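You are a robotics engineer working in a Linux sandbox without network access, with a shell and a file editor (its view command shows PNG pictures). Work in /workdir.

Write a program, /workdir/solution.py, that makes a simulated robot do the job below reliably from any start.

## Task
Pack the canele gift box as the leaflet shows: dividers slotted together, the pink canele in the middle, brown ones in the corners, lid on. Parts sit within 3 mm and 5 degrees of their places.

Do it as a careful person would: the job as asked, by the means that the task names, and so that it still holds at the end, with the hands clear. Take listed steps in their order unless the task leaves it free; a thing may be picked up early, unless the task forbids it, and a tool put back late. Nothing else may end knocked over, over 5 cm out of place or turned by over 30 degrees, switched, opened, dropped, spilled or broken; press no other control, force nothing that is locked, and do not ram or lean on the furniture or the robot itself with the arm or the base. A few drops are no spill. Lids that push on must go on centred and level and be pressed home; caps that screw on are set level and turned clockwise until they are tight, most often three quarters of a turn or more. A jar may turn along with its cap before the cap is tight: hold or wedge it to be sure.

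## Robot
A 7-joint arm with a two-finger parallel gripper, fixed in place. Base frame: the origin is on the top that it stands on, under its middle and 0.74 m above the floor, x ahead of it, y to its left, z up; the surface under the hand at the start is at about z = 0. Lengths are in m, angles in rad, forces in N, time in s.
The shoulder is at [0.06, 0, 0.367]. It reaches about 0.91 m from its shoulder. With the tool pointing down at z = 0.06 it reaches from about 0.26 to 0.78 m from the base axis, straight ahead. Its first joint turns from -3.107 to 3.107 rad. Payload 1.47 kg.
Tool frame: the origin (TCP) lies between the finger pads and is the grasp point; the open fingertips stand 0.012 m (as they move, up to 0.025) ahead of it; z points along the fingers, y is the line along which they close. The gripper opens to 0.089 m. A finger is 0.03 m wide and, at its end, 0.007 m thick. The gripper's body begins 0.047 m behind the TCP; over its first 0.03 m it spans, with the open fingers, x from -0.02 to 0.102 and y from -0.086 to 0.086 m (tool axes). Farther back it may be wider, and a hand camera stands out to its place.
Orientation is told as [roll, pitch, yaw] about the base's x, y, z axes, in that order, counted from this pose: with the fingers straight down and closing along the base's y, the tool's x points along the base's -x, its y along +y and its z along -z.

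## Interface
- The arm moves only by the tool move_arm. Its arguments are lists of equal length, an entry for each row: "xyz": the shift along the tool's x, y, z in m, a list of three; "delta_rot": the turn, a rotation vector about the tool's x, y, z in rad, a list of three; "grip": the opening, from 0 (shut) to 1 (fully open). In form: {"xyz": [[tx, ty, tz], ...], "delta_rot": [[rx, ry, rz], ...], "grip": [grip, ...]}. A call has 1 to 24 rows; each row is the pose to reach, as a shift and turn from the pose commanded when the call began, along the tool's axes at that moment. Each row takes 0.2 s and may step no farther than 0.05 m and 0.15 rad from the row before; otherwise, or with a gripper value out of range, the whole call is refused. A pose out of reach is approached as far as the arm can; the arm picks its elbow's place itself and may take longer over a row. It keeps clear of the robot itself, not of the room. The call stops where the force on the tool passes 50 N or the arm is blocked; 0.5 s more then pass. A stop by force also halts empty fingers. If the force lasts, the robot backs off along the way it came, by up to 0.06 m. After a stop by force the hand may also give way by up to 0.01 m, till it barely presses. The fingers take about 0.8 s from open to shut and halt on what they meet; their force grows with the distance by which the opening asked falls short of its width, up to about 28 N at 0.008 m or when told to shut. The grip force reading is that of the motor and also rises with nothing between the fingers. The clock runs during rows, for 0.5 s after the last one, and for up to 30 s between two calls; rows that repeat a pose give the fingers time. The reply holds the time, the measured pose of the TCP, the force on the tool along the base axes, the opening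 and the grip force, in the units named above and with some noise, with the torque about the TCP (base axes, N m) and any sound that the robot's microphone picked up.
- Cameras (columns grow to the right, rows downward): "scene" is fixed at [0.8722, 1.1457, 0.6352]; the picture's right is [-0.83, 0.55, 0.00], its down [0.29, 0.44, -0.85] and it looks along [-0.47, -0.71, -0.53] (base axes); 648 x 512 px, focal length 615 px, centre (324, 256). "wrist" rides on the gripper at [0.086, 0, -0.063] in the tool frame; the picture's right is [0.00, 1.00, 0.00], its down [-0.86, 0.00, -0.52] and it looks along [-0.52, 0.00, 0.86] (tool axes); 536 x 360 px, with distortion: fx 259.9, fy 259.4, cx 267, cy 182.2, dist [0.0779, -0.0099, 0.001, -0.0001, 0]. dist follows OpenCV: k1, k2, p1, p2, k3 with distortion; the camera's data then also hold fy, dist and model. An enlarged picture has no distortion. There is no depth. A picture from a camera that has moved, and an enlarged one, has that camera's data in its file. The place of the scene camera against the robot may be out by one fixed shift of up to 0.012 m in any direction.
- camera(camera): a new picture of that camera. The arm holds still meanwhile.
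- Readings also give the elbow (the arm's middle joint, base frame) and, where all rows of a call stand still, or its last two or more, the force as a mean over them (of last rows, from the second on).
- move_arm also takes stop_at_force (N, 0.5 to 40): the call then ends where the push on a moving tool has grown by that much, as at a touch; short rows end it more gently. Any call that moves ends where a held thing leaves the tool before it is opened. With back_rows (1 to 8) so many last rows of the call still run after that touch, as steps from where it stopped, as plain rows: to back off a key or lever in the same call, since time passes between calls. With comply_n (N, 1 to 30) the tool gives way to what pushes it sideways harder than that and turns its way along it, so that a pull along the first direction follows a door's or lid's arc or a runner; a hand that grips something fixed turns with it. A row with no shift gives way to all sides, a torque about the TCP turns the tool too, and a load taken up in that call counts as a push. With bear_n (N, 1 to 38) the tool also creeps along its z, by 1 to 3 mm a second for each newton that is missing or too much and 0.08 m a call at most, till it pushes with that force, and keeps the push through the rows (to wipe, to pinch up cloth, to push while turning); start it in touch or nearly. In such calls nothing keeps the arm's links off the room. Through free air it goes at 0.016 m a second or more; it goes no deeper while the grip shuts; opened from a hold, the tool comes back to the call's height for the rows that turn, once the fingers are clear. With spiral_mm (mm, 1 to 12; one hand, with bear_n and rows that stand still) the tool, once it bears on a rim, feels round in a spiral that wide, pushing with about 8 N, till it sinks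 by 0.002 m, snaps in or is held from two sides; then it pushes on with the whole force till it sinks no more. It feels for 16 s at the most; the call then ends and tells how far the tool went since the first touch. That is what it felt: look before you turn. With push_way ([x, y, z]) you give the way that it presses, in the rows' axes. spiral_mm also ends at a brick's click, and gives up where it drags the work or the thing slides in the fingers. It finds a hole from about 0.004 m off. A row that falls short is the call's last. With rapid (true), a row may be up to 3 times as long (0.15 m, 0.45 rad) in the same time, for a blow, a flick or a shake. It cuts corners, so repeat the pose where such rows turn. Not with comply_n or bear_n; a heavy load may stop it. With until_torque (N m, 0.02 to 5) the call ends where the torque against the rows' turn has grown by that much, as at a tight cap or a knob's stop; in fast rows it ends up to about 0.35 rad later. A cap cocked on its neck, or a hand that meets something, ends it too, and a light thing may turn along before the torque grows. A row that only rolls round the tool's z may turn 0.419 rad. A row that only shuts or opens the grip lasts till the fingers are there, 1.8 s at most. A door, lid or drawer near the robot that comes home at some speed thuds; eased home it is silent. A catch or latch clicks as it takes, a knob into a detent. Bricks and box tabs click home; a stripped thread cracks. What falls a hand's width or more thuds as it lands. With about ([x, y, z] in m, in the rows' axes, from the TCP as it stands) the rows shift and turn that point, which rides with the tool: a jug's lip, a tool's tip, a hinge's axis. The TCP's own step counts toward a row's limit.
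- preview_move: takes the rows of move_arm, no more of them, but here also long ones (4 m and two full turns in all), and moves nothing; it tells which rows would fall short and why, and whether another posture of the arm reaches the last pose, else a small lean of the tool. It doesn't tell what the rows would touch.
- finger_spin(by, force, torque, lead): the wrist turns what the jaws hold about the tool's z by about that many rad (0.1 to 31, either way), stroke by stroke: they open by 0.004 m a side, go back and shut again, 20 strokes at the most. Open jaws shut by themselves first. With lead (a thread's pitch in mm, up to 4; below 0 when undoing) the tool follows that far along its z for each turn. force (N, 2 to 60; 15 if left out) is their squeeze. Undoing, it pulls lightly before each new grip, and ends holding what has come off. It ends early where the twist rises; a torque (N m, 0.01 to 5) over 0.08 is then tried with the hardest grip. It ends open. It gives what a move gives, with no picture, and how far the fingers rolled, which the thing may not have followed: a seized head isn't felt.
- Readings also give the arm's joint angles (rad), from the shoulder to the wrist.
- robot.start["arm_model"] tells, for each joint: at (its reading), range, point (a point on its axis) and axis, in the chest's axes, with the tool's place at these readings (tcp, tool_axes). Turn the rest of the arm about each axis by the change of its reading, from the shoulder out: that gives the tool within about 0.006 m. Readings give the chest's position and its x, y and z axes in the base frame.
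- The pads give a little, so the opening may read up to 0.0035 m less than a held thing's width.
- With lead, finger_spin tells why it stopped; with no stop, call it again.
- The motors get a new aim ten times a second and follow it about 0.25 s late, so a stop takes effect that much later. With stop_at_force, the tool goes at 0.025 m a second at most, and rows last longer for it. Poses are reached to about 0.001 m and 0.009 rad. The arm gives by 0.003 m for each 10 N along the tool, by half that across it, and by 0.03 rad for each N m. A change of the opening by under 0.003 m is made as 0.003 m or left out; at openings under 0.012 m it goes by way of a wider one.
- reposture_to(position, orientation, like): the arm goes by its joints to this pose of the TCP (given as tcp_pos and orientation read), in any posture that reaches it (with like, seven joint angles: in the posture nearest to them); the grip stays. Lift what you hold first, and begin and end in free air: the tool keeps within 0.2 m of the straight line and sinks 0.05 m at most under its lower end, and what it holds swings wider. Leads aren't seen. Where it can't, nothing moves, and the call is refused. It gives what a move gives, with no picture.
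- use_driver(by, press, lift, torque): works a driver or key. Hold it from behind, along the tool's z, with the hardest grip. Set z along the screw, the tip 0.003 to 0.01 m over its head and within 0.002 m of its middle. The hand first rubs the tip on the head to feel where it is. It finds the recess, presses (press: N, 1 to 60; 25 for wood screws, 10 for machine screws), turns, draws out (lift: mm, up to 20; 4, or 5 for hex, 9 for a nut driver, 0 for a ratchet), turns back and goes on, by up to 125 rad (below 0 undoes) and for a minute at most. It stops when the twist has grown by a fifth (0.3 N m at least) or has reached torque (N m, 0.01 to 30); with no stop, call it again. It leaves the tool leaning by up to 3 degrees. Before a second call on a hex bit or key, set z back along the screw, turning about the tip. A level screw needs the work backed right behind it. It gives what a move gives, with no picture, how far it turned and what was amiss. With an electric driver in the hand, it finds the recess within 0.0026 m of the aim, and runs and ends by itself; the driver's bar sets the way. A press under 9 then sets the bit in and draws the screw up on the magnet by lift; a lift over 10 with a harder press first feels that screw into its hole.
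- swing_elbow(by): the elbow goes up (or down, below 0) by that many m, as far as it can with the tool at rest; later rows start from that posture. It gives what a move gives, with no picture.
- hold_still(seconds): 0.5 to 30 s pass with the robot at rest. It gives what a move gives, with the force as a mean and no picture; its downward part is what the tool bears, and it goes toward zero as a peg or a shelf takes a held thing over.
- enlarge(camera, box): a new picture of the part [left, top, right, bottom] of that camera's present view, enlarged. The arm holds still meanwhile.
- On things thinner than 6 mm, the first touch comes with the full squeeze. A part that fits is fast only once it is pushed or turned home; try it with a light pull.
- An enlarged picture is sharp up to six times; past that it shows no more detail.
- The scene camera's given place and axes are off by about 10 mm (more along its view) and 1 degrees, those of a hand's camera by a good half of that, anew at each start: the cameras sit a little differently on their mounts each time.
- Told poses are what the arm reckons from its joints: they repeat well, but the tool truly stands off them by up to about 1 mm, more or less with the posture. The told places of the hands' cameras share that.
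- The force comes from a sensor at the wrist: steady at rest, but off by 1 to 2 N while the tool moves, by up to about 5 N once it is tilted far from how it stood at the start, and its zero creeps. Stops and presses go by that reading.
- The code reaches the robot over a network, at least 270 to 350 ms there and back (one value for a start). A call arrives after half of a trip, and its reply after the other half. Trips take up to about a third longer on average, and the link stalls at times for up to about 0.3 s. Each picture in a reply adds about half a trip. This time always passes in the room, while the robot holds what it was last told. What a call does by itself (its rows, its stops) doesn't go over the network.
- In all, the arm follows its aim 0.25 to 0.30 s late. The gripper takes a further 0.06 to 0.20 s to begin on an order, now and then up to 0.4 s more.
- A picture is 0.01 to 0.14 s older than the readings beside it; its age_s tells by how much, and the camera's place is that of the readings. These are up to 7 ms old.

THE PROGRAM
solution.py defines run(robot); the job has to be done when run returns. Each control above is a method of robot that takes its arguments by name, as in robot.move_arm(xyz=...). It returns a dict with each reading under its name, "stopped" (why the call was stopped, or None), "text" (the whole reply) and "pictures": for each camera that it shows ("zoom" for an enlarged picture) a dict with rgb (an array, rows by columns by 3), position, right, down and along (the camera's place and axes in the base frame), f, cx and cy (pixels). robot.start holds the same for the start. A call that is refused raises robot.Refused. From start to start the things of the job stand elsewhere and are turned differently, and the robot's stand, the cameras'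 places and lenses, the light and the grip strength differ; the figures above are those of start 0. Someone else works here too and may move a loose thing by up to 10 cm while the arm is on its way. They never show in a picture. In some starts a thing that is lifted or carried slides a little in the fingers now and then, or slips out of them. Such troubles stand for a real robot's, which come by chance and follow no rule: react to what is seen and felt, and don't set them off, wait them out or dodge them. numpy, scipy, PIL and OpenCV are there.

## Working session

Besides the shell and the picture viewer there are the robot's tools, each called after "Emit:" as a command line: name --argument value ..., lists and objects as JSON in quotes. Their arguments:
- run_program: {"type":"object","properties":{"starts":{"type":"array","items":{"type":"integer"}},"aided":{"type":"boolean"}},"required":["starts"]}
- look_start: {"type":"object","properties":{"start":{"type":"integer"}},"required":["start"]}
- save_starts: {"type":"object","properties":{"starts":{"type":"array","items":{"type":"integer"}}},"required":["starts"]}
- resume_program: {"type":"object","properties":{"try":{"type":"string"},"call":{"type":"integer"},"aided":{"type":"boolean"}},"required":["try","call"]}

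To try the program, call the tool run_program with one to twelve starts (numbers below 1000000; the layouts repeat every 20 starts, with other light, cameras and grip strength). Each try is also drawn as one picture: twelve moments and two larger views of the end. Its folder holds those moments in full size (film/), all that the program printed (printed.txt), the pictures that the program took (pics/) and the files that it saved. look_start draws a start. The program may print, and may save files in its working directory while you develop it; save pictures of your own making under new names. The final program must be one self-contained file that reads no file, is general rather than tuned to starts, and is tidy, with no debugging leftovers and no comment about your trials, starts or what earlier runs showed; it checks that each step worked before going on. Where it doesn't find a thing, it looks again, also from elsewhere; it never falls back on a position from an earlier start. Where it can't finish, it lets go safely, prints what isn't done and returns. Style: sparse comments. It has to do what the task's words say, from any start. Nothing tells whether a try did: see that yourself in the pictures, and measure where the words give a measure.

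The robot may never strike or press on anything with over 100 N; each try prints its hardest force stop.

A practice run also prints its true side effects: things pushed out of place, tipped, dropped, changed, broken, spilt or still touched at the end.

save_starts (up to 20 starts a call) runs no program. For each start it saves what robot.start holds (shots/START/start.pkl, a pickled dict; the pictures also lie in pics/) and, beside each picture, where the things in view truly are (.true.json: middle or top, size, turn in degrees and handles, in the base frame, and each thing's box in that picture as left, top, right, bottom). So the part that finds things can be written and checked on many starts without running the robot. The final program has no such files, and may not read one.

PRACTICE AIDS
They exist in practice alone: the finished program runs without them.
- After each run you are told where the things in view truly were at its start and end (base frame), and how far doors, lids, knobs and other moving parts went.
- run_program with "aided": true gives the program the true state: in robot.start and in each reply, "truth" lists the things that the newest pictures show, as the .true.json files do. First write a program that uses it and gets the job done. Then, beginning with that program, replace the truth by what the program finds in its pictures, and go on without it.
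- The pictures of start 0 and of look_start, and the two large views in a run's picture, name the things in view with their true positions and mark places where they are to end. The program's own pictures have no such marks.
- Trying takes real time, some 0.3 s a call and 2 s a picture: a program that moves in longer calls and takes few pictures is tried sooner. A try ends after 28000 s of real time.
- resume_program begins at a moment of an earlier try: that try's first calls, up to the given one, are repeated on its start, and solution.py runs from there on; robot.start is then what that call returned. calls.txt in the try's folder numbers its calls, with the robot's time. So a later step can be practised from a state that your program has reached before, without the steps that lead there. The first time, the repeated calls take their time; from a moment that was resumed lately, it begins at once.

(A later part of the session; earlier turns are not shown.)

```bash
cd /workdir && sed -n 1,430p src/c_task.py
```

```text
# ---------------------------------------------------------------- the job

# Places in the box, whose x points away from the leaflet
DIVIDER_PLACES = [("white", upright(x * SLOT, 0, BOX_FLOOR, QUARTER)) for x in (-1, 1)] \
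    + [("red", upright(0, y * SLOT, BOX_FLOOR)) for y in (-1, 1)]
CANELE_PLACES = [(colour, upright(x * CELL, y * CELL, BOX_FLOOR)) for colour, cells in (
    ("pink", [(0, 0)]), ("green", [(0, 1), (1, 0), (-1, 0), (0, -1)]),
    ("brown", [(1, 1), (-1, 1), (1, -1), (-1, -1)])) for x, y in cells]

# A fallen divider is laid across a corner of the box, where a finger gets under it.
ON_ITS_FACE = frame((0, DIVIDER_HIGH / 2, 0), (QUARTER, 0, 0))
ACROSS_CORNER = upright(0.04, -0.04, BOX_RIM + DIVIDER_THICK / 2, QUARTER / 2)

CANELE_HOLD = 0.0285  # the pads begin here, so that they stay above the dividers
CANELE_OPENING = 0.043
PINCH = {"pink": 0.0291, "green": 0.0297, "brown": 0.0297}
STOUTER = 0.004  # a canele's foot and its length, against its top
UPSIDE_DOWN = frame((0, 0, CANELE_HIGH), (np.pi, 0, 0))
ALL_ROUND = np.radians(np.arange(-165, 166, 15))
TRIES = 7


def canele_grasp(pose, facing, tilt):
    """The hand with the top of the canele between its pads."""
    hand = hand_at(apply(pose, (0, 0, CANELE_HOLD)), facing, tilt)
    lean = lean_in(between(hand, pose))
    return hand @ frame((0.015 * np.clip(lean / 0.9, -1, 1), 0, 0.006 * ramp(abs(lean), 0.6, 1.2) - fingertip(0.036)))


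def lean_in(held):
    """How far a held thing's axis is turned from the fingers' roots toward the camera."""
    return np.arctan2(held[0, 2], -held[2, 2])


def setting_down(held, spot, facing, tilt):
    """The hand's pose with the held canele resting on the spot."""
    hand = hand_at((0, 0, 0), facing, tilt)
    foot = apply(hand @ held, CANELE_POINTS)[:, 2].min() - CANELE_PROFILE[0][1]
    return frame(spot - np.r_[apply(hand, held[:3, 3])[:2], foot]) @ hand


def knob_grasp(lid, facing, tilt):
    """The hand with the lower corner of its pads just over the lid, beside the knob's axis."""
    facing -= yaw_of(lid)
    corner = (0, 0, LID_TOP + 0.003) - heading(facing) * (0.015 - 0.014 * tilt)
    return lid @ hand_at(corner, facing, tilt) @ frame((0.015, 0, -fingertip(0.024)))


class Packer:
    def __init__(self, robot):
        self.robot = robot
        self.arm = Arm(robot)
        self.lens = Lens()
        self.wrist = robot.start["pictures"]["wrist"]
        self.camera_in_hand = between(self.arm.pose, View(self.wrist, self.lens).told)
        self.box = self.leaflet = self.lid_first_seen = None
        self.last_seen = {}
        self.approached = []
        self.caneles = []
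        self.vacated = []
        self.slotted = []
        self.packed = {}
        self.disturbed = False
        self.way_back = []
        self.in_doubt = False

    # ------------------------------------------------------------ looking

    def look(self, points=None):
        """A wrist picture, enlarged to these points."""
        size = np.array(self.wrist["rgb"].shape[1::-1], float)
        corner, extent = np.zeros(2), size
        if points is not None:
            local = apply(np.linalg.inv(self.arm.pose @ self.camera_in_hand @ self.lens.mount), points)
            pixels = self.wrist["f"] * local[:, :2] / local[:, 2:] + (self.wrist["cx"], self.wrist["cy"])
            pixels = np.clip(pixels, 0, size)
            extent = size * np.clip(1.08 * (np.ptp(pixels, axis=0) / size).max(), 0.2, 1)
            corner = np.clip((pixels.min(0) + pixels.max(0) - extent) / 2, 0, size - extent)
        box = [int(round(v)) for v in np.r_[corner, corner + extent]]
        view = View(self.robot.enlarge(camera="wrist", box=box)["pictures"]["zoom"], self.lens)
        for side in (-1, 1):
            view = view.without(finger_points(self.arm.width, side), self.arm.pose)
        return view

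    def look_at(self, pose, half, high):
        return self.look(pose[:3, 3] + corners((-half, half), (-half, half), (0, high)))

    @property
    def outward(self):
        return yaw_of(self.box)

    def overview(self, spot):
        spot = polar(max(radius_of(spot), 0.3), bearing(spot))
        excess = radius_of(spot) - 0.62
        facing = self.outward if excess < 0 else bearing(spot)
        hands = [vantage(spot, 0.34, way, 0.26 + np.clip(2 * excess, 0, 0.5) - less)
                 for less in (0, 0.15) for way in (facing, bearing(spot))]
        self.arm.rise(0.1)
        self.arm.travel(min(hands, key=self.arm.chain.strain), FULL_OPENING)
        return self.look()

    def behind_leaflet(self, pose):
        if self.leaflet is None:
            return False
        x, y = between(self.leaflet, pose)[:2, 3]
        return x < 0.012 and abs(y) < LEAFLET_HALF + 0.02

    def in_box(self, pose, margin=0.0):
        return abs(between(self.box, pose)[:2, 3]).max() < BOX_OUTER + margin

    def search(self, kind, spotted):
        """Looks where things of this kind were last seen, then all along the table."""
        def visits(pose):
            return sum(apart(pose, earlier) < 0.015 for earlier in self.approached)

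        spots = [apply(self.box, (x, y, 0)) for x in (0, 0.12) for y in (0.22, -0.22, 0.42, -0.42, 0)]
        spots = [spot for spot in spots if radius_of(spot) < 0.9]
        if kind in self.last_seen:
            near = self.last_seen[kind]
            spots = [near] + sorted(spots, key=lambda spot: np.linalg.norm(spot - near))
        found = []
        for spot in spots:
            found += [pose for pose in spotted(self.overview(spot), spot) if not self.behind_leaflet(pose)]
            if found and min(map(visits, found)) < 3:
                break
        if not found:
            raise Trouble(f"no {kind} is to be seen")
        self.approached.append(min(found, key=visits))
        return self.approached[-1]

    # ------------------------------------------------------------ room

    def clearance(self, hand, opening, caneles=()):
        """How near the arm comes to the table, the leaflet and these caneles."""
        points, thickness = arm_points(hand, opening)
        z = points[:, 2]
        gaps = [z]
        if self.leaflet is not None:
            x, y, _ = apply(np.linalg.inv(self.leaflet), points).T
            gaps.append(np.max([x * np.cos(LEAFLET_LEAN) + z * np.sin(LEAFLET_LEAN),
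                                abs(y) - LEAFLET_HALF, z - LEAFLET_HIGH], 0))
        for pose in caneles:
            gaps.append(np.maximum(np.linalg.norm(points[:, :2] - pose[:2, 3], axis=1) - 0.019, z - 0.048))
        return (np.min(gaps, 0) - thickness).min()

    def sunk_in_box(self, hand):
        """How far the open fingers at this pose reach under the top of the box and its dividers."""
        points = apply(np.linalg.inv(self.box), arm_points(hand, CANELE_OPENING)[0])
        depths = BOX_RIM + 1.5 * MM - points[abs(points[:, :2]).max(1) < BOX_OUTER + MM, 2]
        return depths.max(initial=0.0)

    def choose(self, hands, room, caneles=(), lift=0.0):
        """Of these hand poses, one that has room and is in easy reach, also when lifted."""
        bounds = [min(self.clearance(hand, CANELE_OPENING, caneles), room) - 0.001 * abs(wrap(yaw_of(hand) - self.outward))
                  for hand in hands]
        best, merit = None, -np.inf
        for bound, hand in sorted(zip(bounds, hands), key=lambda pair: -pair[0]):
            if bound > merit and self.clearance(hand, CANELE_OPENING) > 0:
                strain = max(self.arm.chain.strain(hand), self.arm.chain.strain(raised(hand, lift)))
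                if strain < 1 and bound - 0.004 * strain > merit:
                    best, merit = hand, bound - 0.004 * strain
        if best is None:
            raise OutOfReach("the arm does not get there")
        return best

    def turn_to(self, spot, distance, tilts, facings):
        hands = [vantage(spot, distance, facing, tilt) for tilt in tilts for facing in facings]
        self.arm.travel(self.choose(hands, 0.02), CANELE_OPENING)

    def look_closely(self, pose, distance, tilts, facings):
        self.turn_to(pose[:3, 3], distance, tilts, facings)
        return self.look_at(pose, 0.034, CANELE_HIGH)

    def look_down_on(self, pose):
        return self.look_closely(pose, 0.19, [0.35], self.outward + ALL_ROUND)

    def past_obstacles(self, view, pose):
        """The view without the walls, dividers and caneles that stand in front of this pose."""
        for side in (self.box, self.box @ upright(0, 0, 0, QUARTER)):
            eye, thing = between(side, view.camera)[0, 3], between(side, pose)[0, 3]
            for x in (-BOX_INNER - 0.002, -SLOT, SLOT, BOX_INNER + 0.002):
                if (eye - x) * (thing - x) < 0 and self.in_box(pose, 0.03):
                    view = view.without(corners((x - 0.003, x + 0.003), (-BOX_OUTER, BOX_OUTER), (0, BOX_RIM)), side)
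        for other in self.others(pose):
            if apart(other, view.camera) < apart(pose, view.camera):
                view = view.without(CANELE_POINTS, other)
        return view

    # ------------------------------------------------------------ the box

    def spot_box(self, view, centre, span):
        """The empty box's pose, or None. Its floor tells the camera's colour cast."""
        tint = self.lens.tint
        for cast in (0, 0.07, -0.07):
            self.lens.tint = tint + cast
            view.classify()
            fits = recognise(view, BOX, centre, span, ROUGH, (-0.02, -0.01, 0, 0.01, 0.02), 1.5 * MM, 2)
            if fits and fits[0].match > 0.8 and fits[0].count > 30:
                self.lens.tint = view.floor_tint(fits[0].pose)
                return fits[0].pose
        self.lens.tint = tint
        return None

    def find_box(self):
        scene = self.robot.start["pictures"]["scene"]
        middle = bearing(np.array(scene["position"]) - np.array(scene["along"]) * scene["position"][2] / scene["along"][2])
        self.arm.rise(0.36)
        for radius in (0.52, 0.62):
            for facing in middle + np.array([0, -0.45, 0.45, -0.9, 0.9]):
                spot = polar(radius, facing)
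                self.arm.take_posture(vantage(spot, 0.45, facing, 0.26))
                box = self.spot_box(self.look(), spot, 0.3)
                if box is not None:
                    self.take_box_pose(box, facing)
                    return
        raise Trouble("the box is not to be seen")

    def take_box_pose(self, pose, outward):
        self.box = upright(*pose[:2, 3], 0, outward + wrap(yaw_of(pose) - outward, QUARTER))

    def get_bearings(self):
        """Finds the box and the leaflet, and calibrates the camera on the box from several sides."""
        self.lens.mount = np.eye(4)
        self.find_box()
        for facing in self.outward + np.array([0, -1, 1]) * QUARTER:
            self.arm.travel(vantage(self.box[:3, 3], 0.42, facing, 0.1), FULL_OPENING)
            wide = self.look()
            self.leaflet = find_leaflet(wide, self.box)
            if self.leaflet is not None:
                self.take_box_pose(self.box, yaw_of(self.leaflet))
                break
        views, poses = [], []
        for turn, ahead, aside, height in ((-1, 0.03, -0.03, 0.17), (0, 0.04, 0.06, 0.2), (1, 0.03, 0.03, 0.17),
                                           (0, 0.025, 0.035, 0.11), (0, 0.025, -0.035, 0.11)):
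            side = self.box @ upright(0, 0, 0, turn * QUARTER)
            self.arm.travel(hand_at(apply(side, (ahead, aside, height)), yaw_of(side)), FULL_OPENING)
            views.append(self.look_at(self.box, 0.115, BOX_RIM))
            poses.append(self.spot_box(views[-1], self.box[:2, 3], 0.04))
            if poses[-1] is None:
                raise Trouble("the box is no longer where it was")
        box, match = calibrate(views, poses)
        if match < 0.7:
            raise Trouble("the pictures of the box do not agree")
        self.take_box_pose(box, self.outward)
        self.lens.tint = views[1].floor_tint(self.box)
        self.leaflet = find_leaflet(wide, self.box) if self.leaflet is not None else None
        for kind, model in (("divider", DIVIDERS["red"]), ("canele", CANELES["green"])):
            for pose in scan(wide, model, self.box[:2, 3], 0.35, STAND_TOP, 1):
                self.last_seen[kind] = pose[:3, 3]

    def track_box(self, view):
        """Updates the box's pose from this picture; tells whether it showed the box."""
        found = fit([view], BOX, self.box, STANDING, (0.004, 0.002, 0.0015), 0.7 * MM)
        if found.match < 0.55 or found.doubt[:2].max() > 0.5 * MM:
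            fits = recognise(view, BOX, self.box[:2, 3], 0.14, STANDING, tolerance=0.7 * MM, most=5)
            if not fits or fits[0].match < 0.65 or fits[0].count < 20 or fits[0].doubt[:2].max() > 0.5 * MM:
                return False
            found = fits[0]
        self.disturbed |= bool(self.packed) and apart(found.pose, self.box) > 0.005
        self.take_box_pose(found.pose, self.outward)
        return True

    def inspect(self):
        """A picture of the box from straight above."""
        self.arm.rise(0.1)
        for distance, half in ((0.28, 0.115), (0.4, 0.25), (0.28, 0.115), (0.34, 0.25), (0.28, 0.115)):
            self.arm.travel(vantage(self.box[:3, 3], distance, self.outward, 0.35), FULL_OPENING)
            before = self.box
            view = self.look_at(self.box, half, CANELE_HIGH)
            if self.track_box(view) and apart(before, self.box) < 0.015 and half < 0.2:
                return view
        raise Trouble("the box is not to be seen")

    def line_up(self, hover):
        """Goes to hover(), a pose over the box, until a picture from there confirms the box's place."""
        for _ in range(4):
            self.arm.move(hover(), 0.03, eased=True)
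            before = self.box
            if not self.track_box(self.look()):
                self.arm.move(hand_at(apply(self.box, (0.06, 0, 0.22)), self.outward), 0.03, eased=True)
                if not self.track_box(self.look()):
                    break
                if apart(before, self.box) < 0.002:
                    self.arm.move(hover(), 0.03, eased=True)
                    return
            elif apart(before, self.box) < 0.01:
                return
        raise Trouble("the box is not to be seen")

    # ------------------------------------------------------------ dividers

    def handy(self, pose):
        """The divider's pose, with the end that suits the wrist as its x."""
        return min((pose, pose @ upright(0, 0, 0, np.pi)),
                   key=lambda p: abs(wrap(yaw_of(p) - (self.outward + wrap(bearing(p[:3, 3]) - self.outward) / 2))))

    def spot_dividers(self, view, spot, colour, models):
        """Those of this colour that are not packed yet."""
        lids = scan(view, LID, spot, 0.3, most=1)
        packed = [self.box @ place for kind, place in self.slotted if kind == colour]
        found = []
        for pose in (pose for model in models for pose in scan(view, model[colour], spot, 0.2, STAND_TOP)):
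            ribbon = any(apart(pose, lid) < LID_HALF for lid in lids)
            offsets = [between(other, pose) for other in found + packed]
            repeat = any(abs(offset[1, 3]) < 0.014 and abs(offset[1, 0]) < 0.15 for offset in offsets)
            if not (ribbon or repeat or self.behind_leaflet(pose)):
                found.append(pose)
        return found

    def racked_dividers(self, view, spot, colour):
        return [pose for pose in self.spot_dividers(view, spot, colour, [DIVIDERS]) if not self.in_box(pose)
                and fit([view], DIVIDERS[colour], pose, STANDING, (0.004, 0.002), MM).match > 0.3]

    def divider_grasp(self, pose):
        """The hand in the divider's axes: the camera sees past its end, and the fingers lean where it is far away."""
        overhang = max(DIVIDER_HALF + 0.005 - (self.camera_in_hand @ self.lens.mount)[0, 3], 0)
        grasps = [hand_at((overhang, 0, DIVIDER_HIGH / 2 + 0.015 * tilt), 0, tilt) @ frame((0, 0, -fingertip(0)))
                  for tilt in (0, 0.1, 0.2, 0.3, 0.4)]
        return min(grasps, key=lambda grasp: self.arm.chain.strain(pose @ grasp))

    def fetch_divider(self, colour):
        """Takes a divider of this colour and returns its pose in the hand."""
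        model = DIVIDERS[colour]
        pose = self.handy(self.search("divider", lambda view, spot: self.racked_dividers(view, spot, colour)))
        for _ in range(3):
            self.arm.travel(pose @ frame((0.012, 0, 0.052)) @ self.divider_grasp(pose), 0.018)
            view = self.look(apply(pose, corners((-0.09, 0.1), (-0.02, 0.02), (0, DIVIDER_HIGH))))
            poses = scan(view, model, pose[:2, 3], 0.012, STAND_TOP, 1)
            if not poses:
                raise Trouble(f"the {colour} divider is no longer there")
            found = fit([view], model, self.handy(poses[0]), (0, 0.005, 0, 0, 0, 0.05), (0.005, 0.003, 0.0015))
            aside, pose = abs(between(pose, found.pose)[1, 3]), end_on(view, colour, found.pose)
            if pose is None:
                break
            if aside < 0.003 and found.match > 0.35:
                self.last_seen["divider"] = pose[:3, 3]
                self.last_seen["loose divider"] = (pose[:3, 3] + self.box[:3, 3]) / 2
                self.last_seen.setdefault("lid", self.box[:3, 3] + 2 * (pose[:3, 3] - self.box[:3, 3]))
                return self.take_divider(pose)
        raise Trouble(f"the {colour} divider is not clearly seen")

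    def take_divider(self, pose, opening=0.018, dip=0.0):
        """Takes it by its faces. With dip, the fingers come in that much lower and lift it into the pose."""
        grasp = self.divider_grasp(pose)
        self.arm.move(raised(pose @ frame((0, 0, 0.022 + dip)) @ grasp, -dip), opening=opening)
        if self.arm.move(raised(pose @ grasp, -dip), 0.004, touch=5):
            raise Blocked("the fingers met something beside the divider")
        self.arm.rise(self.arm.aim[2, 3] + dip, 0.003)
        self.way_back = [self.arm.aim]
        self.arm.grip(0)
        if not 0.0015 < self.arm.width < 0.006:
            raise Trouble("the fingers missed the divider")
        held = np.linalg.inv(grasp)
        held[[0, 2], 3] = between(self.arm.pose, pose)[[0, 2], 3]
        self.arm.rise(0.09, 0.012)
        return held

    def locate_divider(self, colour):
        """The loose one that is nearest to the box, however it lies."""
        def nearest(view, spot):
            poses = self.spot_dividers(view, spot, colour, [LYING_DIVIDERS, DIVIDERS])
            return sorted(poses, key=lambda pose: apart(pose, self.box))[:1]

        self.inspect()
        guess = self.search("loose divider", nearest)
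        views = []
        for aside in (-0.075, 0, 0.075):
            self.turn_to(apply(guess, (0, aside, 0)), 0.25, [0.35], self.outward + ALL_ROUND)
            views.append(self.look_at(guess, 0.1, DIVIDER_HIGH))
        found = fit_divider(views, colour, guess)
        self.last_seen["loose divider"] = found.pose[:3, 3]
        if found.match < 0.6:
            raise Trouble(f"the {colour} divider is not clearly seen")
        return found.pose

    def take_upright(self, pose):
        pose = self.handy(pose)
        self.arm.travel(raised(pose @ self.divider_grasp(pose), 0.05), 0.009)
        try:
            return self.take_divider(pose, 0.009)
        except Blocked:
            if not self.in_box(pose):
                self.arm.rise(0.09, 0.01)
                side = self.box @ upright(0, 0, 0, QUARTER * (1 + np.sign(between(self.box, pose)[1, 3])))
                inside = hand_at(apply(side, (0, 0.066, BOX_RIM - 0.01 + fingertip(0))), self.outward)
                self.arm.sweep(inside, 0.028 * side[:3, 1])
            raise

    def lay_across_corner(self, face, along):
        """Takes a lying divider by its long edges, that far from its middle."""
        def strain(option):
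            grasp, rest = option
            return max(self.arm.chain.strain(pose @ grasp) for pose in (face, raised(face, 0.06), rest))

        roll = np.arcsin(face[2, 1]) if along else 0  # at a free end, upright fingers get down to its lower edge
        face = face @ frame(turn=(-roll, 0, 0))
        face[2, 3] = max(face[2, 3] - abs(np.sin(roll)) * DIVIDER_HIGH / 2, DIVIDER_THICK / 2)
        # Taken from the other end, it has to go by way of the next corner.
        under, tips = -DIVIDER_THICK / 2 - MM, frame((0, 0, -fingertip(0.03)))
        options = [(hand_at((along, 0, under + 0.012 * abs(tilt)), 2 * turn, tilt) @ tips,
                    self.box @ upright(0, 0, 0, turn) @ ACROSS_CORNER)
                   for turn in (0, QUARTER) for tilt in (0, 0.15, -0.15, 0.3, -0.3)]
        grasp, rest = min(options, key=lambda option: max(strain(option), 0.8))
        hand = face @ grasp
        self.arm.travel(raised(hand @ frame((0, 0, -0.01)), 0.04), 0.033)
        if not self.arm.move(hand @ frame((0, 0, -0.01)), 0.003, touch=3) and self.arm.move(hand, 0.0015, touch=3):
            self.arm.move(raised(self.arm.aim, MM / 2))
        if self.arm.height > hand[2, 3] + 0.004:
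            raise Blocked("the fingers met something beside the divider")
        self.way_back = [self.arm.aim]
        self.arm.grip(DIVIDER_HIGH * np.cos(roll) - 0.004)
        if not self.arm.holding:
            raise Blocked("the fingers missed the divider's edges")
        self.arm.rise(0.1, 0.01)
        self.last_seen["loose divider"] = self.box[:3, 3]
        self.arm.travel(raised(rest @ grasp, 0.03))
        self.arm.move(raised(rest @ grasp, -0.002), 0.002, touch=3)
        self.arm.grip(0.034)

    def fetch_lying(self, face):
        """Brings it across the corner, or first pushes an end of it out from between the box and the rack."""
        beside = apply(np.linalg.inv(face), [self.box[:3, 3], self.last_seen.get("divider", self.box[:3, 3])])[:, 0]
        short, way = min((max(way * beside) + 0.045, way) for way in (-1, 1))
        try:
            self.lay_across_corner(face, 0.068 * way if short < 0.005 else 0)
        except Blocked:
            if self.in_box(face) or short < -0.03:
                raise
```

```bash
cd /workdir && sed -n 431,864p src/c_task.py
```

```text
            self.arm.rise(0.09, 0.01)
            behind = apply(face, (-way * (DIVIDER_HALF + 0.02), -0.006 * face[2, 1], -0.002))
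            hand = self.choose([hand_at(behind + (0, 0, fingertip(0)), yaw_of(face) + turn) for turn in (0, np.pi)], 0)
            self.arm.sweep(hand, way * face[:3, 0] * np.clip(short + 0.01, 0.025, 0.055))

    def recover_divider(self, colour):
        """Takes a divider that may have fallen and returns its pose in the hand."""
        for _ in range(6):
            pose = self.locate_divider(colour)
            if tilt_of(pose) < LEANING:
                return self.take_upright(pose)
            face = pose @ upright(0, 0, 0, np.pi * (pose[2, 1] < 0)) @ np.linalg.inv(ON_ITS_FACE)
            if abs(face[2, 1]) < 0.21:
                face = face @ frame(turn=(-face[2, 1], 0, 0))
            offset = between(self.box @ ACROSS_CORNER, face)
            if np.linalg.norm(offset[:3, 3]) < 0.01 and np.linalg.norm(turn_of(offset)) < 0.25:
                pose = face @ ON_ITS_FACE @ frame(turn=(-QUARTER / 2, 0, 0))
                self.arm.travel(raised(pose @ self.divider_grasp(pose), 0.05), 0.027)
                return self.take_divider(pose, 0.027, 0.013)
            self.fetch_lying(face)
        raise Trouble(f"the {colour} divider does not lie where it can be taken")

    def divider_in_hand(self, colour, held):
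        """The pads centre it, so only its place along them is searched widely."""
        pose = self.arm.pose @ held
        view = self.look(apply(pose, corners((0.02, 0.1), (-0.01, 0.01), (0, DIVIDER_HIGH))))
        found = fit([view], DIVIDERS[colour], pose, (0, 0.0005, 0, 0, 0, 0.008), [MM, MM])
        pose = end_on(view, colour, found.pose)
        if found.match < 0.35 or pose is None:
            raise Trouble("the divider is not in the fingers as it was")
        return between(self.arm.pose, pose)

    def insert_divider(self, colour, place, held):
        """Lets it into its slots and tells whether it was felt to reach the floor."""
        def home():
            return self.handy(self.box @ place) @ np.linalg.inv(held)

        for offsets in (((0, 0), (1, 0), (-1, 0), (0, 1), (0, -1)), ((0, 0), (1, 1), (1, -1), (-1, 1), (-1, -1)),
                        ((0, 0), (2, 0), (-2, 0), (3, 0), (-3, 0))):
            self.line_up(lambda: raised(home() @ frame((0.02, 0, 0)), 0.06))
            held = self.divider_in_hand(colour, held)
            goal = home()
            self.arm.move(raised(goal, 0.036), 0.02)
            for x, y in offsets:
                aim = goal @ frame((x * 1.2 * MM, y * 1.2 * MM, 0))
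                if not self.arm.move(raised(aim, 0.016), 1.3 * MM, touch=3):
                    touched = self.arm.move(raised(aim, -0.003), 0.002, touch=5)
                    short = self.arm.height - goal[2, 3]
                    if short < 0.018:  # it is between its ribs and finds the notches best when it is let go
                        self.arm.grip(0.013)
                        return touched and short < 1.5 * MM
                self.arm.rise(goal[2, 3] + 0.03, 0.005)
        raise Trouble("the divider does not go in")

    def press_divider(self, place):
        """Presses on it and tells whether it is down."""
        top = self.handy(self.box @ place) @ frame((0, 0, DIVIDER_HIGH + fingertip(0))) @ FINGERS_DOWN
        self.arm.move(raised(top, 0.025), opening=0)
        self.arm.move(raised(top, -0.002), 0.002, touch=8)
        down = self.arm.height < top[2, 3] + 0.0025
        self.arm.rise(0.09)
        return down

    def divider_sits(self, colour, place):
        view = self.inspect()
        found = fit([view], DIVIDERS[colour], self.box @ place, (0.001, 0.003, 0, 0, 0, 0.02), (0.003, 0.0015), MM)
        hue = DIVIDERS[colour].probes[0][0]
        ends = [view.share(hue, corners(np.linspace(x, x + 0.03, 7), [0], [DIVIDER_HIGH - MM]), found.pose)
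                for x in (-0.07, 0.04)]
        return found.match > 0.35 and min(ends) > 0.4 and apart(found.pose, self.box @ place) < 0.003

    def pack_divider(self, colour, place):
        if not (self.in_doubt and self.divider_sits(colour, place) and self.press_divider(place)):
            held = self.recover_divider(colour) if self.in_doubt else self.fetch_divider(colour)
            down = self.insert_divider(colour, place, held)
            if not (self.divider_sits(colour, place) and (down or self.press_divider(place))):
                raise Trouble("the divider is not down in its slots")
        self.slotted.append((colour, place))

    # ------------------------------------------------------------ caneles

    def spot_caneles(self, view, spot, colour):
        seen = [(kind, pose) for kind, model in CANELES.items() for pose in scan(view, model, spot, 0.25, STAND_TOP)]
        self.caneles = [pose for _, pose in seen if not self.in_box(pose)]
        loose = [pose for kind, pose in seen if kind == colour and not self.in_box(pose)
                 and fit([view], CANELES[kind], pose, SLIDING, (0.005, 0.003), 1.5 * MM).match > 0.35]
        return sorted(loose, key=lambda pose: apart(pose, self.box))

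    def stray_canele(self, colour):
        """Where a canele of this colour is in the box, other than one that is packed, or None."""
        done = [self.box @ place for kind, place in self.packed.values() if kind == colour]
        for pose in scan(self.inspect(), CANELES[colour], self.box[:2, 3], 0.1, 0.016):
            if self.in_box(pose, 0.005) and all(apart(pose, cell) > 0.014 for cell in done):
                return pose
        return None

    def others(self, pose):
        packed = [self.box @ place for _, place in self.packed.values()]
        return [other for other in self.caneles + packed if apart(other, pose) > 0.025]

    def locate_canele(self, colour, guess):
        """Its pose from close pictures, exactly upright if it stands."""
        inside = self.in_box(guess)
        model = (CANELES_IN_SHADE if inside else CANELES)[colour]
        views = [self.look_down_on(guess)]
        poses = scan(views[0], model, guess[:2, 3], 0.02, guess[2, 3], 1)
        if not poses:
            raise Trouble(f"the {colour} canele is no longer there")
        guess = poses[0]
        views.append(self.past_obstacles(self.look_closely(guess, 0.16, (-0.2, -0.35), self.outward + ALL_ROUND), guess))
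        rough = place_canele(views, model, guess)
        leaning = fit(views, model, rough, (0.005, 0.005, 0.005, 0.2, 0.2, 0), tolerance=0.9 * MM)
        level = BOX_FLOOR if inside else min((0.0, STAND_TOP), key=lambda z: abs(z - rough[2, 3]))
        standing = fit(views, model, upright(*rough[:2, 3], level), SLIDING, tolerance=0.9 * MM)
        if standing.match > 0.6 and tilt_of(leaning.pose) < 0.14:
            return standing.pose
        facings = yaw_of(self.arm.aim) + np.array([-1.6, -1.1, 1.1, 1.6])
        views.append(self.past_obstacles(self.look_closely(rough, 0.18, (-0.2, -0.35), facings), rough))
        shaded = CANELES_IN_SHADE[colour]
        fits = [fit_fallen_canele(views, model, rough), fit_fallen_canele(views, shaded, place_canele(views, shaded, guess))]
        if inside and colour == "brown":
            fits.append(fit(views, BROWN_FOOT, upright(*rough[:2, 3], level) @ UPSIDE_DOWN, SLIDING, tolerance=0.9 * MM))
        best = max(fits, key=lambda found: found.match)
        if best.match < 0.45:
            raise Trouble(f"the {colour} canele is not clearly seen")
        return best.pose

    def take_canele(self, pose, hand, pinch):
        """Closes on it and returns its pose in the hand."""
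        self.arm.move(raised(hand, 0.016 + 0.025 * np.sin(tilt_of(pose))), 0.03, opening=CANELE_OPENING)
        self.arm.move(hand, 0.002, touch=3)
        if self.arm.height > hand[2, 3] + (0.008 if tilt_of(pose) > 0 else 0.002):
            raise Trouble("the fingers met something beside the canele")
        self.way_back = [self.arm.aim]
        self.arm.grip(pinch)
        if not self.arm.holding:
            raise Trouble("the fingers missed the canele")
        held = between(self.arm.pose, pose)
        held[1, 3] -= apply(held, (0, 0, CANELE_HIGH / 2))[1]
        return held

    def set_canele(self, goal):
        if self.arm.move(raised(goal, 0.005), 0.003, touch=3) and self.arm.height > goal[2, 3] + 0.014:
            raise Trouble("the canele met something on its way down")
        self.arm.move(raised(goal, -0.3 * MM), 0.7 * MM, touch=2.5)
        self.arm.grip(CANELE_OPENING - 0.002)
        self.arm.rise(goal[2, 3] + 0.02, 0.005)

    def take_any_way(self, colour, pose):
        """Takes a canele by its upper end or else, if it lies, by both ends. Returns also the tilt that rights it."""
        others = self.others(pose)
        topsy = tilt_of(pose) > 2.0
        upper = pose @ UPSIDE_DOWN if topsy else pose
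        lean, towards = tilt_of(upper), np.arctan2(upper[1, 2], upper[0, 2])
        facings = ALL_ROUND if lean < 0.15 else [towards] if lean > 0.6 and not topsy else [towards, towards + np.pi]
        hands = [canele_grasp(upper, facing, tilt) for tilt in (-0.35, -0.2, 0, 0.2) for facing in facings]
        hands = [hand for hand in hands if self.arm.chain.strain(hand) < 0.9]
        sunk = [self.sunk_in_box(hand) for hand in hands]
        if hands and (min(sunk) < 0.003 or lean < 1.1):
            hands = [raised(hand, depth) for hand, depth in zip(hands, sunk) if depth < max(min(sunk), 0.002) + MM]
            held = self.take_canele(pose, self.choose(hands, 0.004, others, 0.07), PINCH[colour] + topsy * STOUTER)
            # It comes upright by itself from half a radian.
            lean = wrap(lean_in(held) - 1) + 1
            return held, 0.75 if topsy else np.clip(lean - np.clip(lean - 0.35, 0, 0.45), -0.35, 1.1)
        middle = apply(pose, (0, 0, CANELE_HIGH / 2)) + (0, 0, fingertip(0.036))
        hands = [hand_at(middle, towards + turn) for turn in (-QUARTER, QUARTER)]
        hand = self.choose([raised(hand, self.sunk_in_box(hand)) for hand in hands], 0.004, others, 0.07)
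        return self.take_canele(pose, hand, PINCH[colour] + STOUTER), 0.0

    def move_canele(self, colour, pose):
        """Moves one that cannot be taken from above to a free spot, as upright as the hand can turn it."""
        others = self.others(pose)
        # Only where a canele has been is there sure to be something under it.
        spots = [spot + shift for shift in [0, *ring(0.015, 0, 6)] for spot in self.vacated + [pose[:3, 3]]]
        spots = [spot for spot in spots if radius_of(spot) > 0.25 and not self.in_box(frame(spot), 0.05)
                 and all(apart(frame(spot), other) > 0.055 for other in others)][:4]
        if not spots:
            raise Trouble("there is no room to set the canele down")
        held, tilt = self.take_any_way(colour, pose)
        self.arm.rise(self.arm.height + 0.07, 0.01)
        # A hand that leans far has to point back and aside, or the wrist flips and the elbow swings down.
        turns = (-2.3, -2.0, -1.7, 1.7, 2.0, 2.3) if tilt > 0.36 else ALL_ROUND
        goal = self.choose([setting_down(held, spot, bearing(spot) + turn, tilt) for spot in spots for turn in turns],
                           0.04, others, 0.07)
        upright_hand = hand_at(goal[:3, 3] + (0, 0, 0.08), yaw_of(goal))
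        self.arm.travel(upright_hand)
        self.arm.travel(raised(goal, 0.06))
        self.arm.move(raised(goal, 0.02), 0.01)
        self.set_canele(goal)
        self.arm.rise(goal[2, 3] + 0.06)
        self.arm.travel(upright_hand)
        return upright(*apply(goal @ held, (0, 0, 0.01))[:2], STAND_TOP)

    def fetch_canele(self, colour):
        """Takes a canele of this colour from above and returns its pose in the hand."""
        pose = self.stray_canele(colour) if self.in_doubt else None
        if pose is None:
            pose = self.search("canele", lambda view, spot: self.spot_caneles(view, spot, colour))
        if not any(pose is other for other in self.caneles):
            board = self.last_seen.get("canele", pose[:3, 3])
            self.spot_caneles(self.overview(board), board, colour)
        for _ in range(5):
            pose = self.locate_canele(colour, pose)
            hand = None
            if tilt_of(pose) == 0:
                with suppress(OutOfReach):
                    hand = self.choose([canele_grasp(pose, facing, 0) for facing in self.outward + ALL_ROUND],
                                       0.008, self.others(pose), 0.05)
            if hand is not None:
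                held = self.take_canele(pose, hand, PINCH[colour])
                if not self.in_box(pose):
                    self.vacated.append(pose[:3, 3])
                    self.last_seen["canele"] = np.mean(self.vacated, 0)
                self.arm.rise(0.11, 0.01)
                return held
            pose = self.move_canele(colour, pose)
        raise Trouble(f"the {colour} canele does not stand where it can be taken")

    def canele_home(self, place, held):
        return setting_down(held, (self.box @ place)[:3, 3], self.outward, 0)

    def canele_in_cell(self, colour, place):
        """Where the canele stands in this cell, or None."""
        for _ in range(2):
            before = self.box
            self.arm.rise(0.09)
            view = self.look_down_on(self.box @ place)
            self.inspect()
            if apart(before, self.box) < 0.003:
                break
        cell, model = self.box @ place, CANELES_IN_SHADE[colour]
        poses = scan(view, model._replace(probes=model.probes[:3]), cell[:2, 3], 0.012, BOX_FLOOR, 1)
        if not poses:
            return None
        found = max((fit([view], model, guess, SLIDING, tolerance=MM) for guess in (cell, poses[0])),
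                    key=lambda found: found.match)
        return found.pose if found.match > 0.58 else None

    def pack_canele(self, number):
        colour, place = CANELE_PLACES[number]
        self.packed.pop(number, None)
        pose = self.canele_in_cell(colour, place) if self.in_doubt else None
        if pose is None:
            held = self.fetch_canele(colour)
            over = upright(max(place[0, 3], 0.02), place[1, 3], BOX_FLOOR + 0.055)
            self.line_up(lambda: self.canele_home(over, held))
            goal = self.canele_home(place, held)
            self.arm.move(raised(goal, 0.045), 0.02, eased=True)
            if not self.arm.holding:
                raise Trouble("the canele is not in the fingers")
            self.set_canele(goal)
            pose = self.canele_in_cell(colour, place)
        for limit in (0.0018, 0.002, 0.0022, 0.0025):
            if pose is None:
                break
            if apart(pose, self.box @ place) < limit:
                self.packed[number] = colour, place
                return
            held = self.take_canele(pose, canele_grasp(pose, self.outward, 0), PINCH[colour])
            self.arm.rise(self.arm.height + 0.005, 0.002)
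            self.set_canele(self.canele_home(place, held))
            pose = self.canele_in_cell(colour, place)
        raise Trouble(f"the {colour} canele does not stand in the middle of its cell")

    def check_caneles(self):
        """Goes over the cells once more if anything may have upset them."""
        view = self.inspect()
        self.in_doubt = True
        for number, (colour, place) in enumerate(CANELE_PLACES):
            if self.disturbed or not view.share(colour, ring(0.009, 0.034, 12), self.box @ place) > 0.5:
                self.pack_canele(number)
        self.disturbed = False

    # ------------------------------------------------------------ the lid

    def lid_home(self, held):
        """The hand's pose with the lid on the box, from the side that leaves the arm most room."""
        hands = [self.box @ upright(0, 0, BOX_FLOOR, k * QUARTER) @ np.linalg.inv(held) for k in range(4)]
        return max(hands, key=lambda hand: min(self.clearance(hand, 0.04), 0.04) - 0.02 * abs(wrist_turn(hand))
                   - 0.02 * self.arm.chain.strain(raised(hand, 0.05)))

    def spot_lids(self, view, spot):
        fits = [fit_lid(view, guess) for z in (0, 0.025) for guess in scan(view, LID, spot, 0.25, z, 2)]
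        return [found.pose for found in sorted(fits, key=lambda found: -found.count) if found.match > 0.6]

    def draw_lid_in(self, lid):
        """Slides a lid that lies out of reach back the way it was moved, or toward the arm."""
        inward = -heading(bearing(lid[:3, 3]))
        way = self.lid_first_seen[:3, 3] - lid[:3, 3]
        way = 0.03 * inward if np.linalg.norm(way) < 0.03 else way * min(1, 0.06 / np.linalg.norm(way))
        edge = (LID_HALF - 0.02) / abs(inward @ lid[:3, :3]).max()
        hand = hand_at(lid[:3, 3] + edge * inward + (0, 0, LID_TOP - 0.004), bearing(lid[:3, 3]), 0.8)
        self.arm.sweep(hand @ frame((0.015, 0, -fingertip(0))), way, 0.002)

    def take_lid(self, lid):
        """Takes it by the knob and returns its pose in the hand."""
        def merit(choice):
            hand = knob_grasp(lid, *choice)
            room = min(self.clearance(pose, 0.04) for pose in (hand, self.lid_home(between(hand, lid))))
            strain = max(self.arm.chain.strain(raised(hand, z)) for z in (0, 0.07))
            return min(room, 0.04) - 0.02 * abs(choice[0] - radial) - 0.03 * choice[1] - 0.03 * strain - (strain > 1)

        radial = bearing(lid[:3, 3])
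        turns = (-0.4, -0.2, 0, 0.2, 0.4) if radius_of(lid[:3, 3]) > 0.6 else np.arange(-1.8, 1.9, 0.3)
        facing, tilt = max(((radial + turn, tilt) for turn in turns for tilt in (0.65, 0.8, 0.9, 1.0)), key=merit)
        if self.lid_first_seen is None:
            self.lid_first_seen = lid
        if merit((facing, tilt)) < -1 and radius_of(lid[:3, 3]) > 0.6:
            self.draw_lid_in(lid)
            raise Trouble("the lid is out of reach")
        self.arm.travel(knob_grasp(lid, facing, tilt) @ frame((0.02, 0, -0.05)), 0.06)
        found = fit_lid(self.look(), lid)
        if found.match < 0.55:
            raise Trouble("the lid is no longer there")
        hand = knob_grasp(found.pose, facing, tilt)
        self.arm.move(raised(hand, 0.03), opening=0.045)
        if self.arm.move(hand, 0.004, touch=5):
            raise Trouble("the fingers met something beside the knob")
        self.way_back = [self.arm.aim]
        self.arm.grip(0)
        if not 0.017 < self.arm.width < 0.03:
            raise Trouble("the fingers missed the knob")
        held = between(self.arm.pose, found.pose)
        self.arm.move(raised(self.arm.aim, 0.07), 0.015)
        return held

    def carry_lid(self, held):
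        """Brings it to the box without passing over the leaflet's foot."""
        x, y = between(self.box, self.arm.pose @ held)[:2, 3]
        stations = [frame(self.box[:3, :3] @ (0.0, np.sign(y) * 0.2, 0.1)) @ self.lid_home(held)]
        if x < 0:
            stations.insert(0, frame(self.box[:3, :3] @ (-x, np.sign(y) * 0.7 * x, 0)) @ self.arm.aim)
        for station in stations:
            self.arm.move(station, 0.025, eased=True)
            self.way_back.append(station)

    def lid_in_hand(self, held):
        found = fit([self.look()], LID, self.arm.pose @ held, (0.005, 0.005, 0.005, 0.05, 0.05, 0.05), tolerance=0.8 * MM)
        if found.match < 0.45:
            raise Trouble("the lid is not in the fingers as it was")
        return between(self.arm.pose, found.pose)

    def release_lid(self):
        self.arm.grip(0.045)
        self.arm.move(raised(self.arm.aim, 0.04), 0.015)

    def lower_lid(self, held):
        for x, y in ((0, 0), (1, 0), (-1, 0), (0, 1), (0, -1), (0, 0)):
            self.arm.move(raised(self.lid_home(held), 0.05), 0.025, eased=True)
            held = self.lid_in_hand(held)
            goal = frame(self.box[:3, :3] @ (x * 1.3 * MM, y * 1.3 * MM, 0)) @ self.lid_home(held)
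            self.arm.move(raised(goal, 0.044), 0.01)
            if self.arm.move(raised(goal, 0.018), 1.3 * MM, touch=3):
                if self.arm.height > goal[2, 3] + 0.031:
                    raise Trouble("the lid met something above the box")
            else:
                self.arm.move(raised(goal, -0.004), 0.002, touch=8)
                if self.arm.height < goal[2, 3] + 0.004:
                    self.release_lid()
                    return
        raise Trouble("the lid does not go on")

    def lay_lid_aside(self, lid):
        """Puts it on the caneles' empty board."""
        held = self.lid_in_hand(self.take_lid(lid))
        x, y, _ = np.mean(self.vacated[:len(CANELE_PLACES)], 0)
        goal = self.choose([upright(x, y, STAND_TOP, yaw) @ np.linalg.inv(held) for yaw in ALL_ROUND], 0.04, lift=0.09)
        self.arm.move(raised(goal, 0.09), 0.025, eased=True)
        self.arm.move(raised(goal, 0.01), 0.01)
        self.arm.move(raised(goal, -0.012), 0.002, touch=4)
        self.release_lid()
        self.last_seen["lid"] = np.array([x, y, 0])

    def lid_sits(self):
        self.arm.rise(0.12)
        self.arm.travel(vantage(self.box[:3, 3], 0.33, self.outward, 0.35), FULL_OPENING)
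        view = self.look_at(self.box, 0.125, 0.07)
        fits = recognise(view, LID, self.box[:2, 3], 0.05, TILTED, (BOX_FLOOR, 0.02, BOX_RIM), most=1)
        return fits and fits[0].match > 0.6 and abs(fits[0].pose[2, 3] - BOX_FLOOR) < 0.0025 and tilt_of(fits[0].pose) < 0.035

    def pack_lid(self):
        if self.in_doubt:
            if self.lid_sits():
                return
            lid = self.search("lid", self.spot_lids)
            if lid[2, 3] != 0 and self.in_box(lid, 0.11):
                self.lay_lid_aside(lid)
            self.check_caneles()
        held = self.take_lid(self.search("lid", self.spot_lids))
        self.carry_lid(held)
        self.lower_lid(self.lid_in_hand(held))
        if not self.lid_sits():
            raise Trouble("the lid is not home")

    # ------------------------------------------------------------ all of it

    def let_go(self):
        """Puts back what is in the fingers and lifts the hand."""
        if self.arm.holding and self.way_back:
            taken_at = self.way_back[0]
            with suppress(Trouble):
                self.arm.rise(taken_at[2, 3] + 0.06, 0.01)
                for station in self.way_back[:0:-1] + [raised(taken_at, 0.06)]:
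                    self.arm.move(station, 0.025, eased=True)
                self.arm.move(taken_at, 0.002, touch=3)
        with suppress(Trouble):
            self.arm.grip(min(self.arm.width + 0.012, FULL_OPENING))
            self.arm.rise(0.12)

    def persist(self, step, *args):
        for attempt in range(TRIES):
            self.in_doubt = attempt > 0
            try:
                return step(*args)
            except (Trouble, self.robot.Refused):
                self.disturbed |= bool(self.packed) and self.in_box(self.arm.pose, 0.12)
                self.let_go()
                if attempt == TRIES - 1:
                    raise


def run(robot):
    packer = Packer(robot)
    steps = [("finding the box", packer.get_bearings, ())]
    steps += [(f"a {place[0]} divider", packer.pack_divider, place) for place in DIVIDER_PLACES]
    steps += [(f"a {place[0]} canele", packer.pack_canele, (k,)) for k, place in enumerate(CANELE_PLACES)]
    steps += [("the check of the caneles", packer.check_caneles, ()), ("the lid", packer.pack_lid, ())]
    for number, (_, step, args) in enumerate(steps):
        try:
            packer.persist(step, *args)
        except (Trouble, robot.Refused) as trouble:
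            print(f"Stopped, as {trouble}. Not done: {', '.join(name for name, _, _ in steps[number:])}.")
            return
    print("The gift box is packed.")
```

```bash
cd /workdir && cat src/z_hooks.py; cat ed.py; ls; ls runs | tail -30
```

```text
# ======================= practice hooks (not in the final program)
import pickle as _pickle, sys as _sys, traceback as _tb, functools as _ft
_S = dict(n=0, truth={}, pics=[], clock=0, lens=None)
def _log(*a):
    with open("out.txt", "a") as f: print(*a, file=f)
def _p(T): return "[%.1f %.1f %.1f y%.1f t%.1f]" % (*(T[:3, 3] * 1000), np.degrees(yaw_of(T)), np.degrees(tilt_of(T)))
def _name(model):
    return {id(BOX): "box", id(LID): "lid", **{id(m): "div-" + c for c, m in DIVIDERS.items()}, **{id(m): "can-" + c for c, m in [*CANELES.items(), *CANELES_IN_SHADE.items()]}}.get(id(model), "?")
_TN = {"box": "paulownia box", "lid": "wooden box lid", "div-white": "box divider", "div-red": "box divider", "can-pink": "berry canele", "can-green": "matcha canele", "can-brown": "plain canele"}
_fit = fit
_FITS = []
def fit(views, model, guess, freedom, *a, **k):
    f = _fit(views, model, guess, freedom, *a, **k)
    fr = _sys._getframe(1); who = fr.f_code.co_name
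    while who.startswith("<"): fr = fr.f_back; who = fr.f_code.co_name
    if who == "recognise" and fr.f_back.f_code.co_name == "lid_sits": who = "lid_sits"
    if who in ("recognise", "racked_dividers", "fit_divider", "calibrate", "spot_caneles"): return f
    if who in ("place_canele", "fit_fallen_canele"): who = "locate_canele"
    t = [t for t in getattr(views[-1], "truth", []) if t["name"] == _TN.get(_name(model))]
    s = ""
    if t:
        mid = apply(f.pose, (0, 0, {"box": .016, "lid": .0355, "div": .013, "can": .0185}[_name(model)[:3]]))
        t = min(t, key=lambda t: np.linalg.norm(t["centre"] - mid))
        s = " err %s tyaw %s ttilt %s" % (((mid - t["centre"]) * 1000).round(1), t["yaw"], t["tilt"])
    d = between(guess, f.pose)
    if who != "locate_canele" or len(views) == 2 and freedom[2] < 0.01: _log("     fit#%s %s %s %s d%s m%.2f n%d doubt%.2f%s" % (getattr(views[-1], "n", "?"), who, _name(model), _p(f.pose), (d[:3, 3] * 1000).round(1), f.match, f.count, f.doubt[:2].max() * 1000, s))
    _FITS.append(dict(n=[getattr(v, "n", None) for v in views], who=who, model=_name(model), guess=guess, pose=f.pose, match=f.match))
    return f
_end_on = end_on
def end_on(view, colour, pose):
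    r = _end_on(view, colour, pose)
    _log("     end_on", None if r is None else round(between(pose, r)[0, 3] * 1000, 1))
    return r
class _Proxy:
    def __init__(s, r): s._r = r; s.start = r.start; s.Refused = r.Refused
    def __getattr__(s, name):
        def call(**k):
            try: r = getattr(s._r, name)(**k)
            except s._r.Refused as e:
                _log("   REFUSED", name, e); raise
            _S["n"] += 1
            if name == "preview_move":
                if "would fall short" in r: _log("     preview short:", r["text"][:200].replace("\n", " "))
                return r
            if "truth" in r: _S["truth"] = r["truth"]
            if "tcp_pos" in r:
                extra = [l for l in r["text"].split("\n") if l.split(":")[0] not in ("clock", "tcp_pos", "orientation", "force", "torque", "grip_width", "grip_force", "joint angles", "elbow", "chest position", "chest axes", "mean force", "hardest press of base, trunk or arm so far", "stops so far", "joints allow a turn about the tool's z of")]
                if "leant" in r["text"]: print("LEANT", _S["n"])
                _log("   %d %s t%.0f %s F%s w%.1f/%.1f g%.1f q=%s e%.2f %s %s" % (_S["n"], name[:4], r["clock"], (np.array(r["tcp_pos"]) * 1000).round(1), r["force"], r["grip_width"] * 1000, k["grip"][-1] * 88.8 if "grip" in k else -1, r["grip_force"], ",".join("%.1f" % v for v in r["joint angles"][1:]), r["elbow"][2], ("touch%s" % k["stop_at_force"]) if "stop_at_force" in k else "", (r["stopped"], extra) if r["stopped"] or extra else ""))
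            return r
        return call
_look = Packer.look
def _look2(self, *a, **k):
    v = _look(self, *a, **k); v.n = _S["n"]; v.truth = _S["truth"]
    _S["pics"].append(dict(n=v.n, hand=self.arm.pose.copy(), width=self.arm.width, truth=v.truth, box=self.box, who=[f.name for f in _tb.extract_stack()[-5:-1]]))
    return v
Packer.look = _look2
def _wrap(name):
    f = getattr(Packer, name)
    @_ft.wraps(f)
    def g(self, *a, **k):
        _log("STEP", name, *[x for x in a if isinstance(x, str)])
        try: r = f(self, *a, **k)
        except Trouble as e:
            _log("TROUBLE", name, e, "call", _S["n"]); print("T", _S["n"], name, e); raise
        if name == "get_bearings":
            _log("  mount", (self.lens.mount[:3, 3] * 1000).round(1), (turn_of(self.lens.mount) * 1000).round(1), "box", _p(self.box), "leaflet", self.leaflet is not None and _p(self.leaflet), self.last_seen)
        _S["lens"] = (self.lens.mount, self.lens.tint); _S["leaflet"] = self.leaflet
        return r
    setattr(Packer, name, g)
for _n in ("get_bearings", "pack_divider", "pack_canele", "move_canele", "lay_lid_aside", "lay_across_corner", "take_upright", "fetch_lying", "check_caneles", "pack_lid"): _wrap(_n)
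def _final():
    pics = [p for p in _S["pics"] if "inspect" in p["who"] and p["truth"]]
    boxes = [f for f in _FITS if f["model"] == "box"]
    if not pics: return
    p = pics[-1]; B = [f for f in boxes if f["n"] == [p["n"]]][-1]["pose"]
    out = []; B = B.copy()
    for t in p["truth"]:
        if t["name"] == "paulownia box": B[:2, 3] = t["centre"][:2]
    for t in p["truth"]:
        l = apply(np.linalg.inv(B), t["centre"]) * 1000
        if t["name"].endswith(" canele") and abs(l[:2]).max() < 90:
            out.append("%.1f" % np.linalg.norm(l - np.r_[54.4 * np.round(l[:2] / 54.4), 24.5]) + ("t%d" % t["tilt"] if t["tilt"] > 1 else ""))
    print("off", " ".join(out), "calls", _S["n"])
_loc = Packer.locate_canele
def _loc2(self, colour, guess):
    k = len(_FITS)
    try: r = _loc(self, colour, guess)
    except Trouble:
        _log("   LOCATE failed, best", max([f["match"] for f in _FITS[k + 6:]], default=0)); raise
    mid = apply(r, (0, 0, .0185)); T = [t for t in _S["truth"] if t["name"] == _TN["can-" + colour]]
    t = min(T, key=lambda t: np.linalg.norm(t["centre"] - mid)) if T else None
    _log("   LOCATED", _p(r), "m%.2f" % [f["match"] for f in _FITS[k:] if f["pose"] is r][0], t and ("err", ((mid - t["centre"]) * 1000).round(1), "true", t["centre"], "tilt", t["tilt"]))
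    return r
Packer.locate_canele = _loc2
_fd = fit_divider
def fit_divider(views, colour, guess):
    f = _fd(views, colour, guess); mid = apply(f.pose, (0, 0, .013)); T = [t for t in _S["truth"] if t["name"] == "box divider"]
    t = min(T, key=lambda t: np.linalg.norm(t["centre"] - mid)) if T else None
    _FITS.append(dict(n=[v.n for v in views], who="fit_divider", model="div-" + colour, guess=guess, pose=f.pose, match=f.match))
    b = apply(np.linalg.inv(_S["pics"][-1]["box"]), mid) * 1000
    _log("   DIVIDER", colour, b.round(), "yaw %.0f tilt %.0f m%.2f" % (np.degrees(wrap(yaw_of(f.pose) - yaw_of(_S["pics"][-1]["box"]))), np.degrees(tilt_of(f.pose)), f.match), t and ("err", ((mid - t["centre"]) * 1000).round(1), "tilt", t["tilt"]))
    return f
_run = run
def _inject(robot): return robot
#INJECT
def run(robot):
    np.set_printoptions(suppress=True, linewidth=200, precision=3)
    try:
        _run(_Proxy(_inject(robot)))
    except Exception:
        _log(_tb.format_exc()); print(_tb.format_exc()[-600:])
    _final()
    _pickle.dump(dict(pics=_S["pics"], lens=_S["lens"], leaflet=_S.get("leaflet"), wrist=_S.get("wrist"), fits=_FITS), open("log.pkl", "wb"))
class Ed:
    def __init__(s,p): s.p='/workdir/'+p; s.t=open(s.p).read()
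    def rep(s,a,b):
        assert s.t.count(a)==1,(s.t.count(a),a); s.t=s.t.replace(a,b)
    def span(s,a,b,new):
        i=s.t.index(a); j=s.t.index(b,i) if b else len(s.t); s.t=s.t[:i]+new+s.t[j:]
    def save(s): open(s.p,'w').write(s.t)
build.sh
c.sh
core.py
dev
ed.py
inj.py
kin.py
m1.png
m2.png
m3.png
mkres.py
mont.py
pics
runs
sc1.py
sc2.py
sc3.py
sc4.py
shots
solution.py
src
src_v1
src_v2
src_v3
src_v4
src_v5
src_v6
src_v7
start0
t46.py
t47.py
t48.py
t49.py
042_start143
042_start145
042_start146
042_start147
042_start148
042_start149
043_start148
043_start150
043_start151
043_start152
043_start153
043_start154
043_start155
043_start156
043_start157
043_start158
043_start159
043_start164
044_start159
044_start160
044_start161
044_start162
044_start163
044_start165
044_start166
044_start167
044_start168
044_start169
044_start170
044_start171
```

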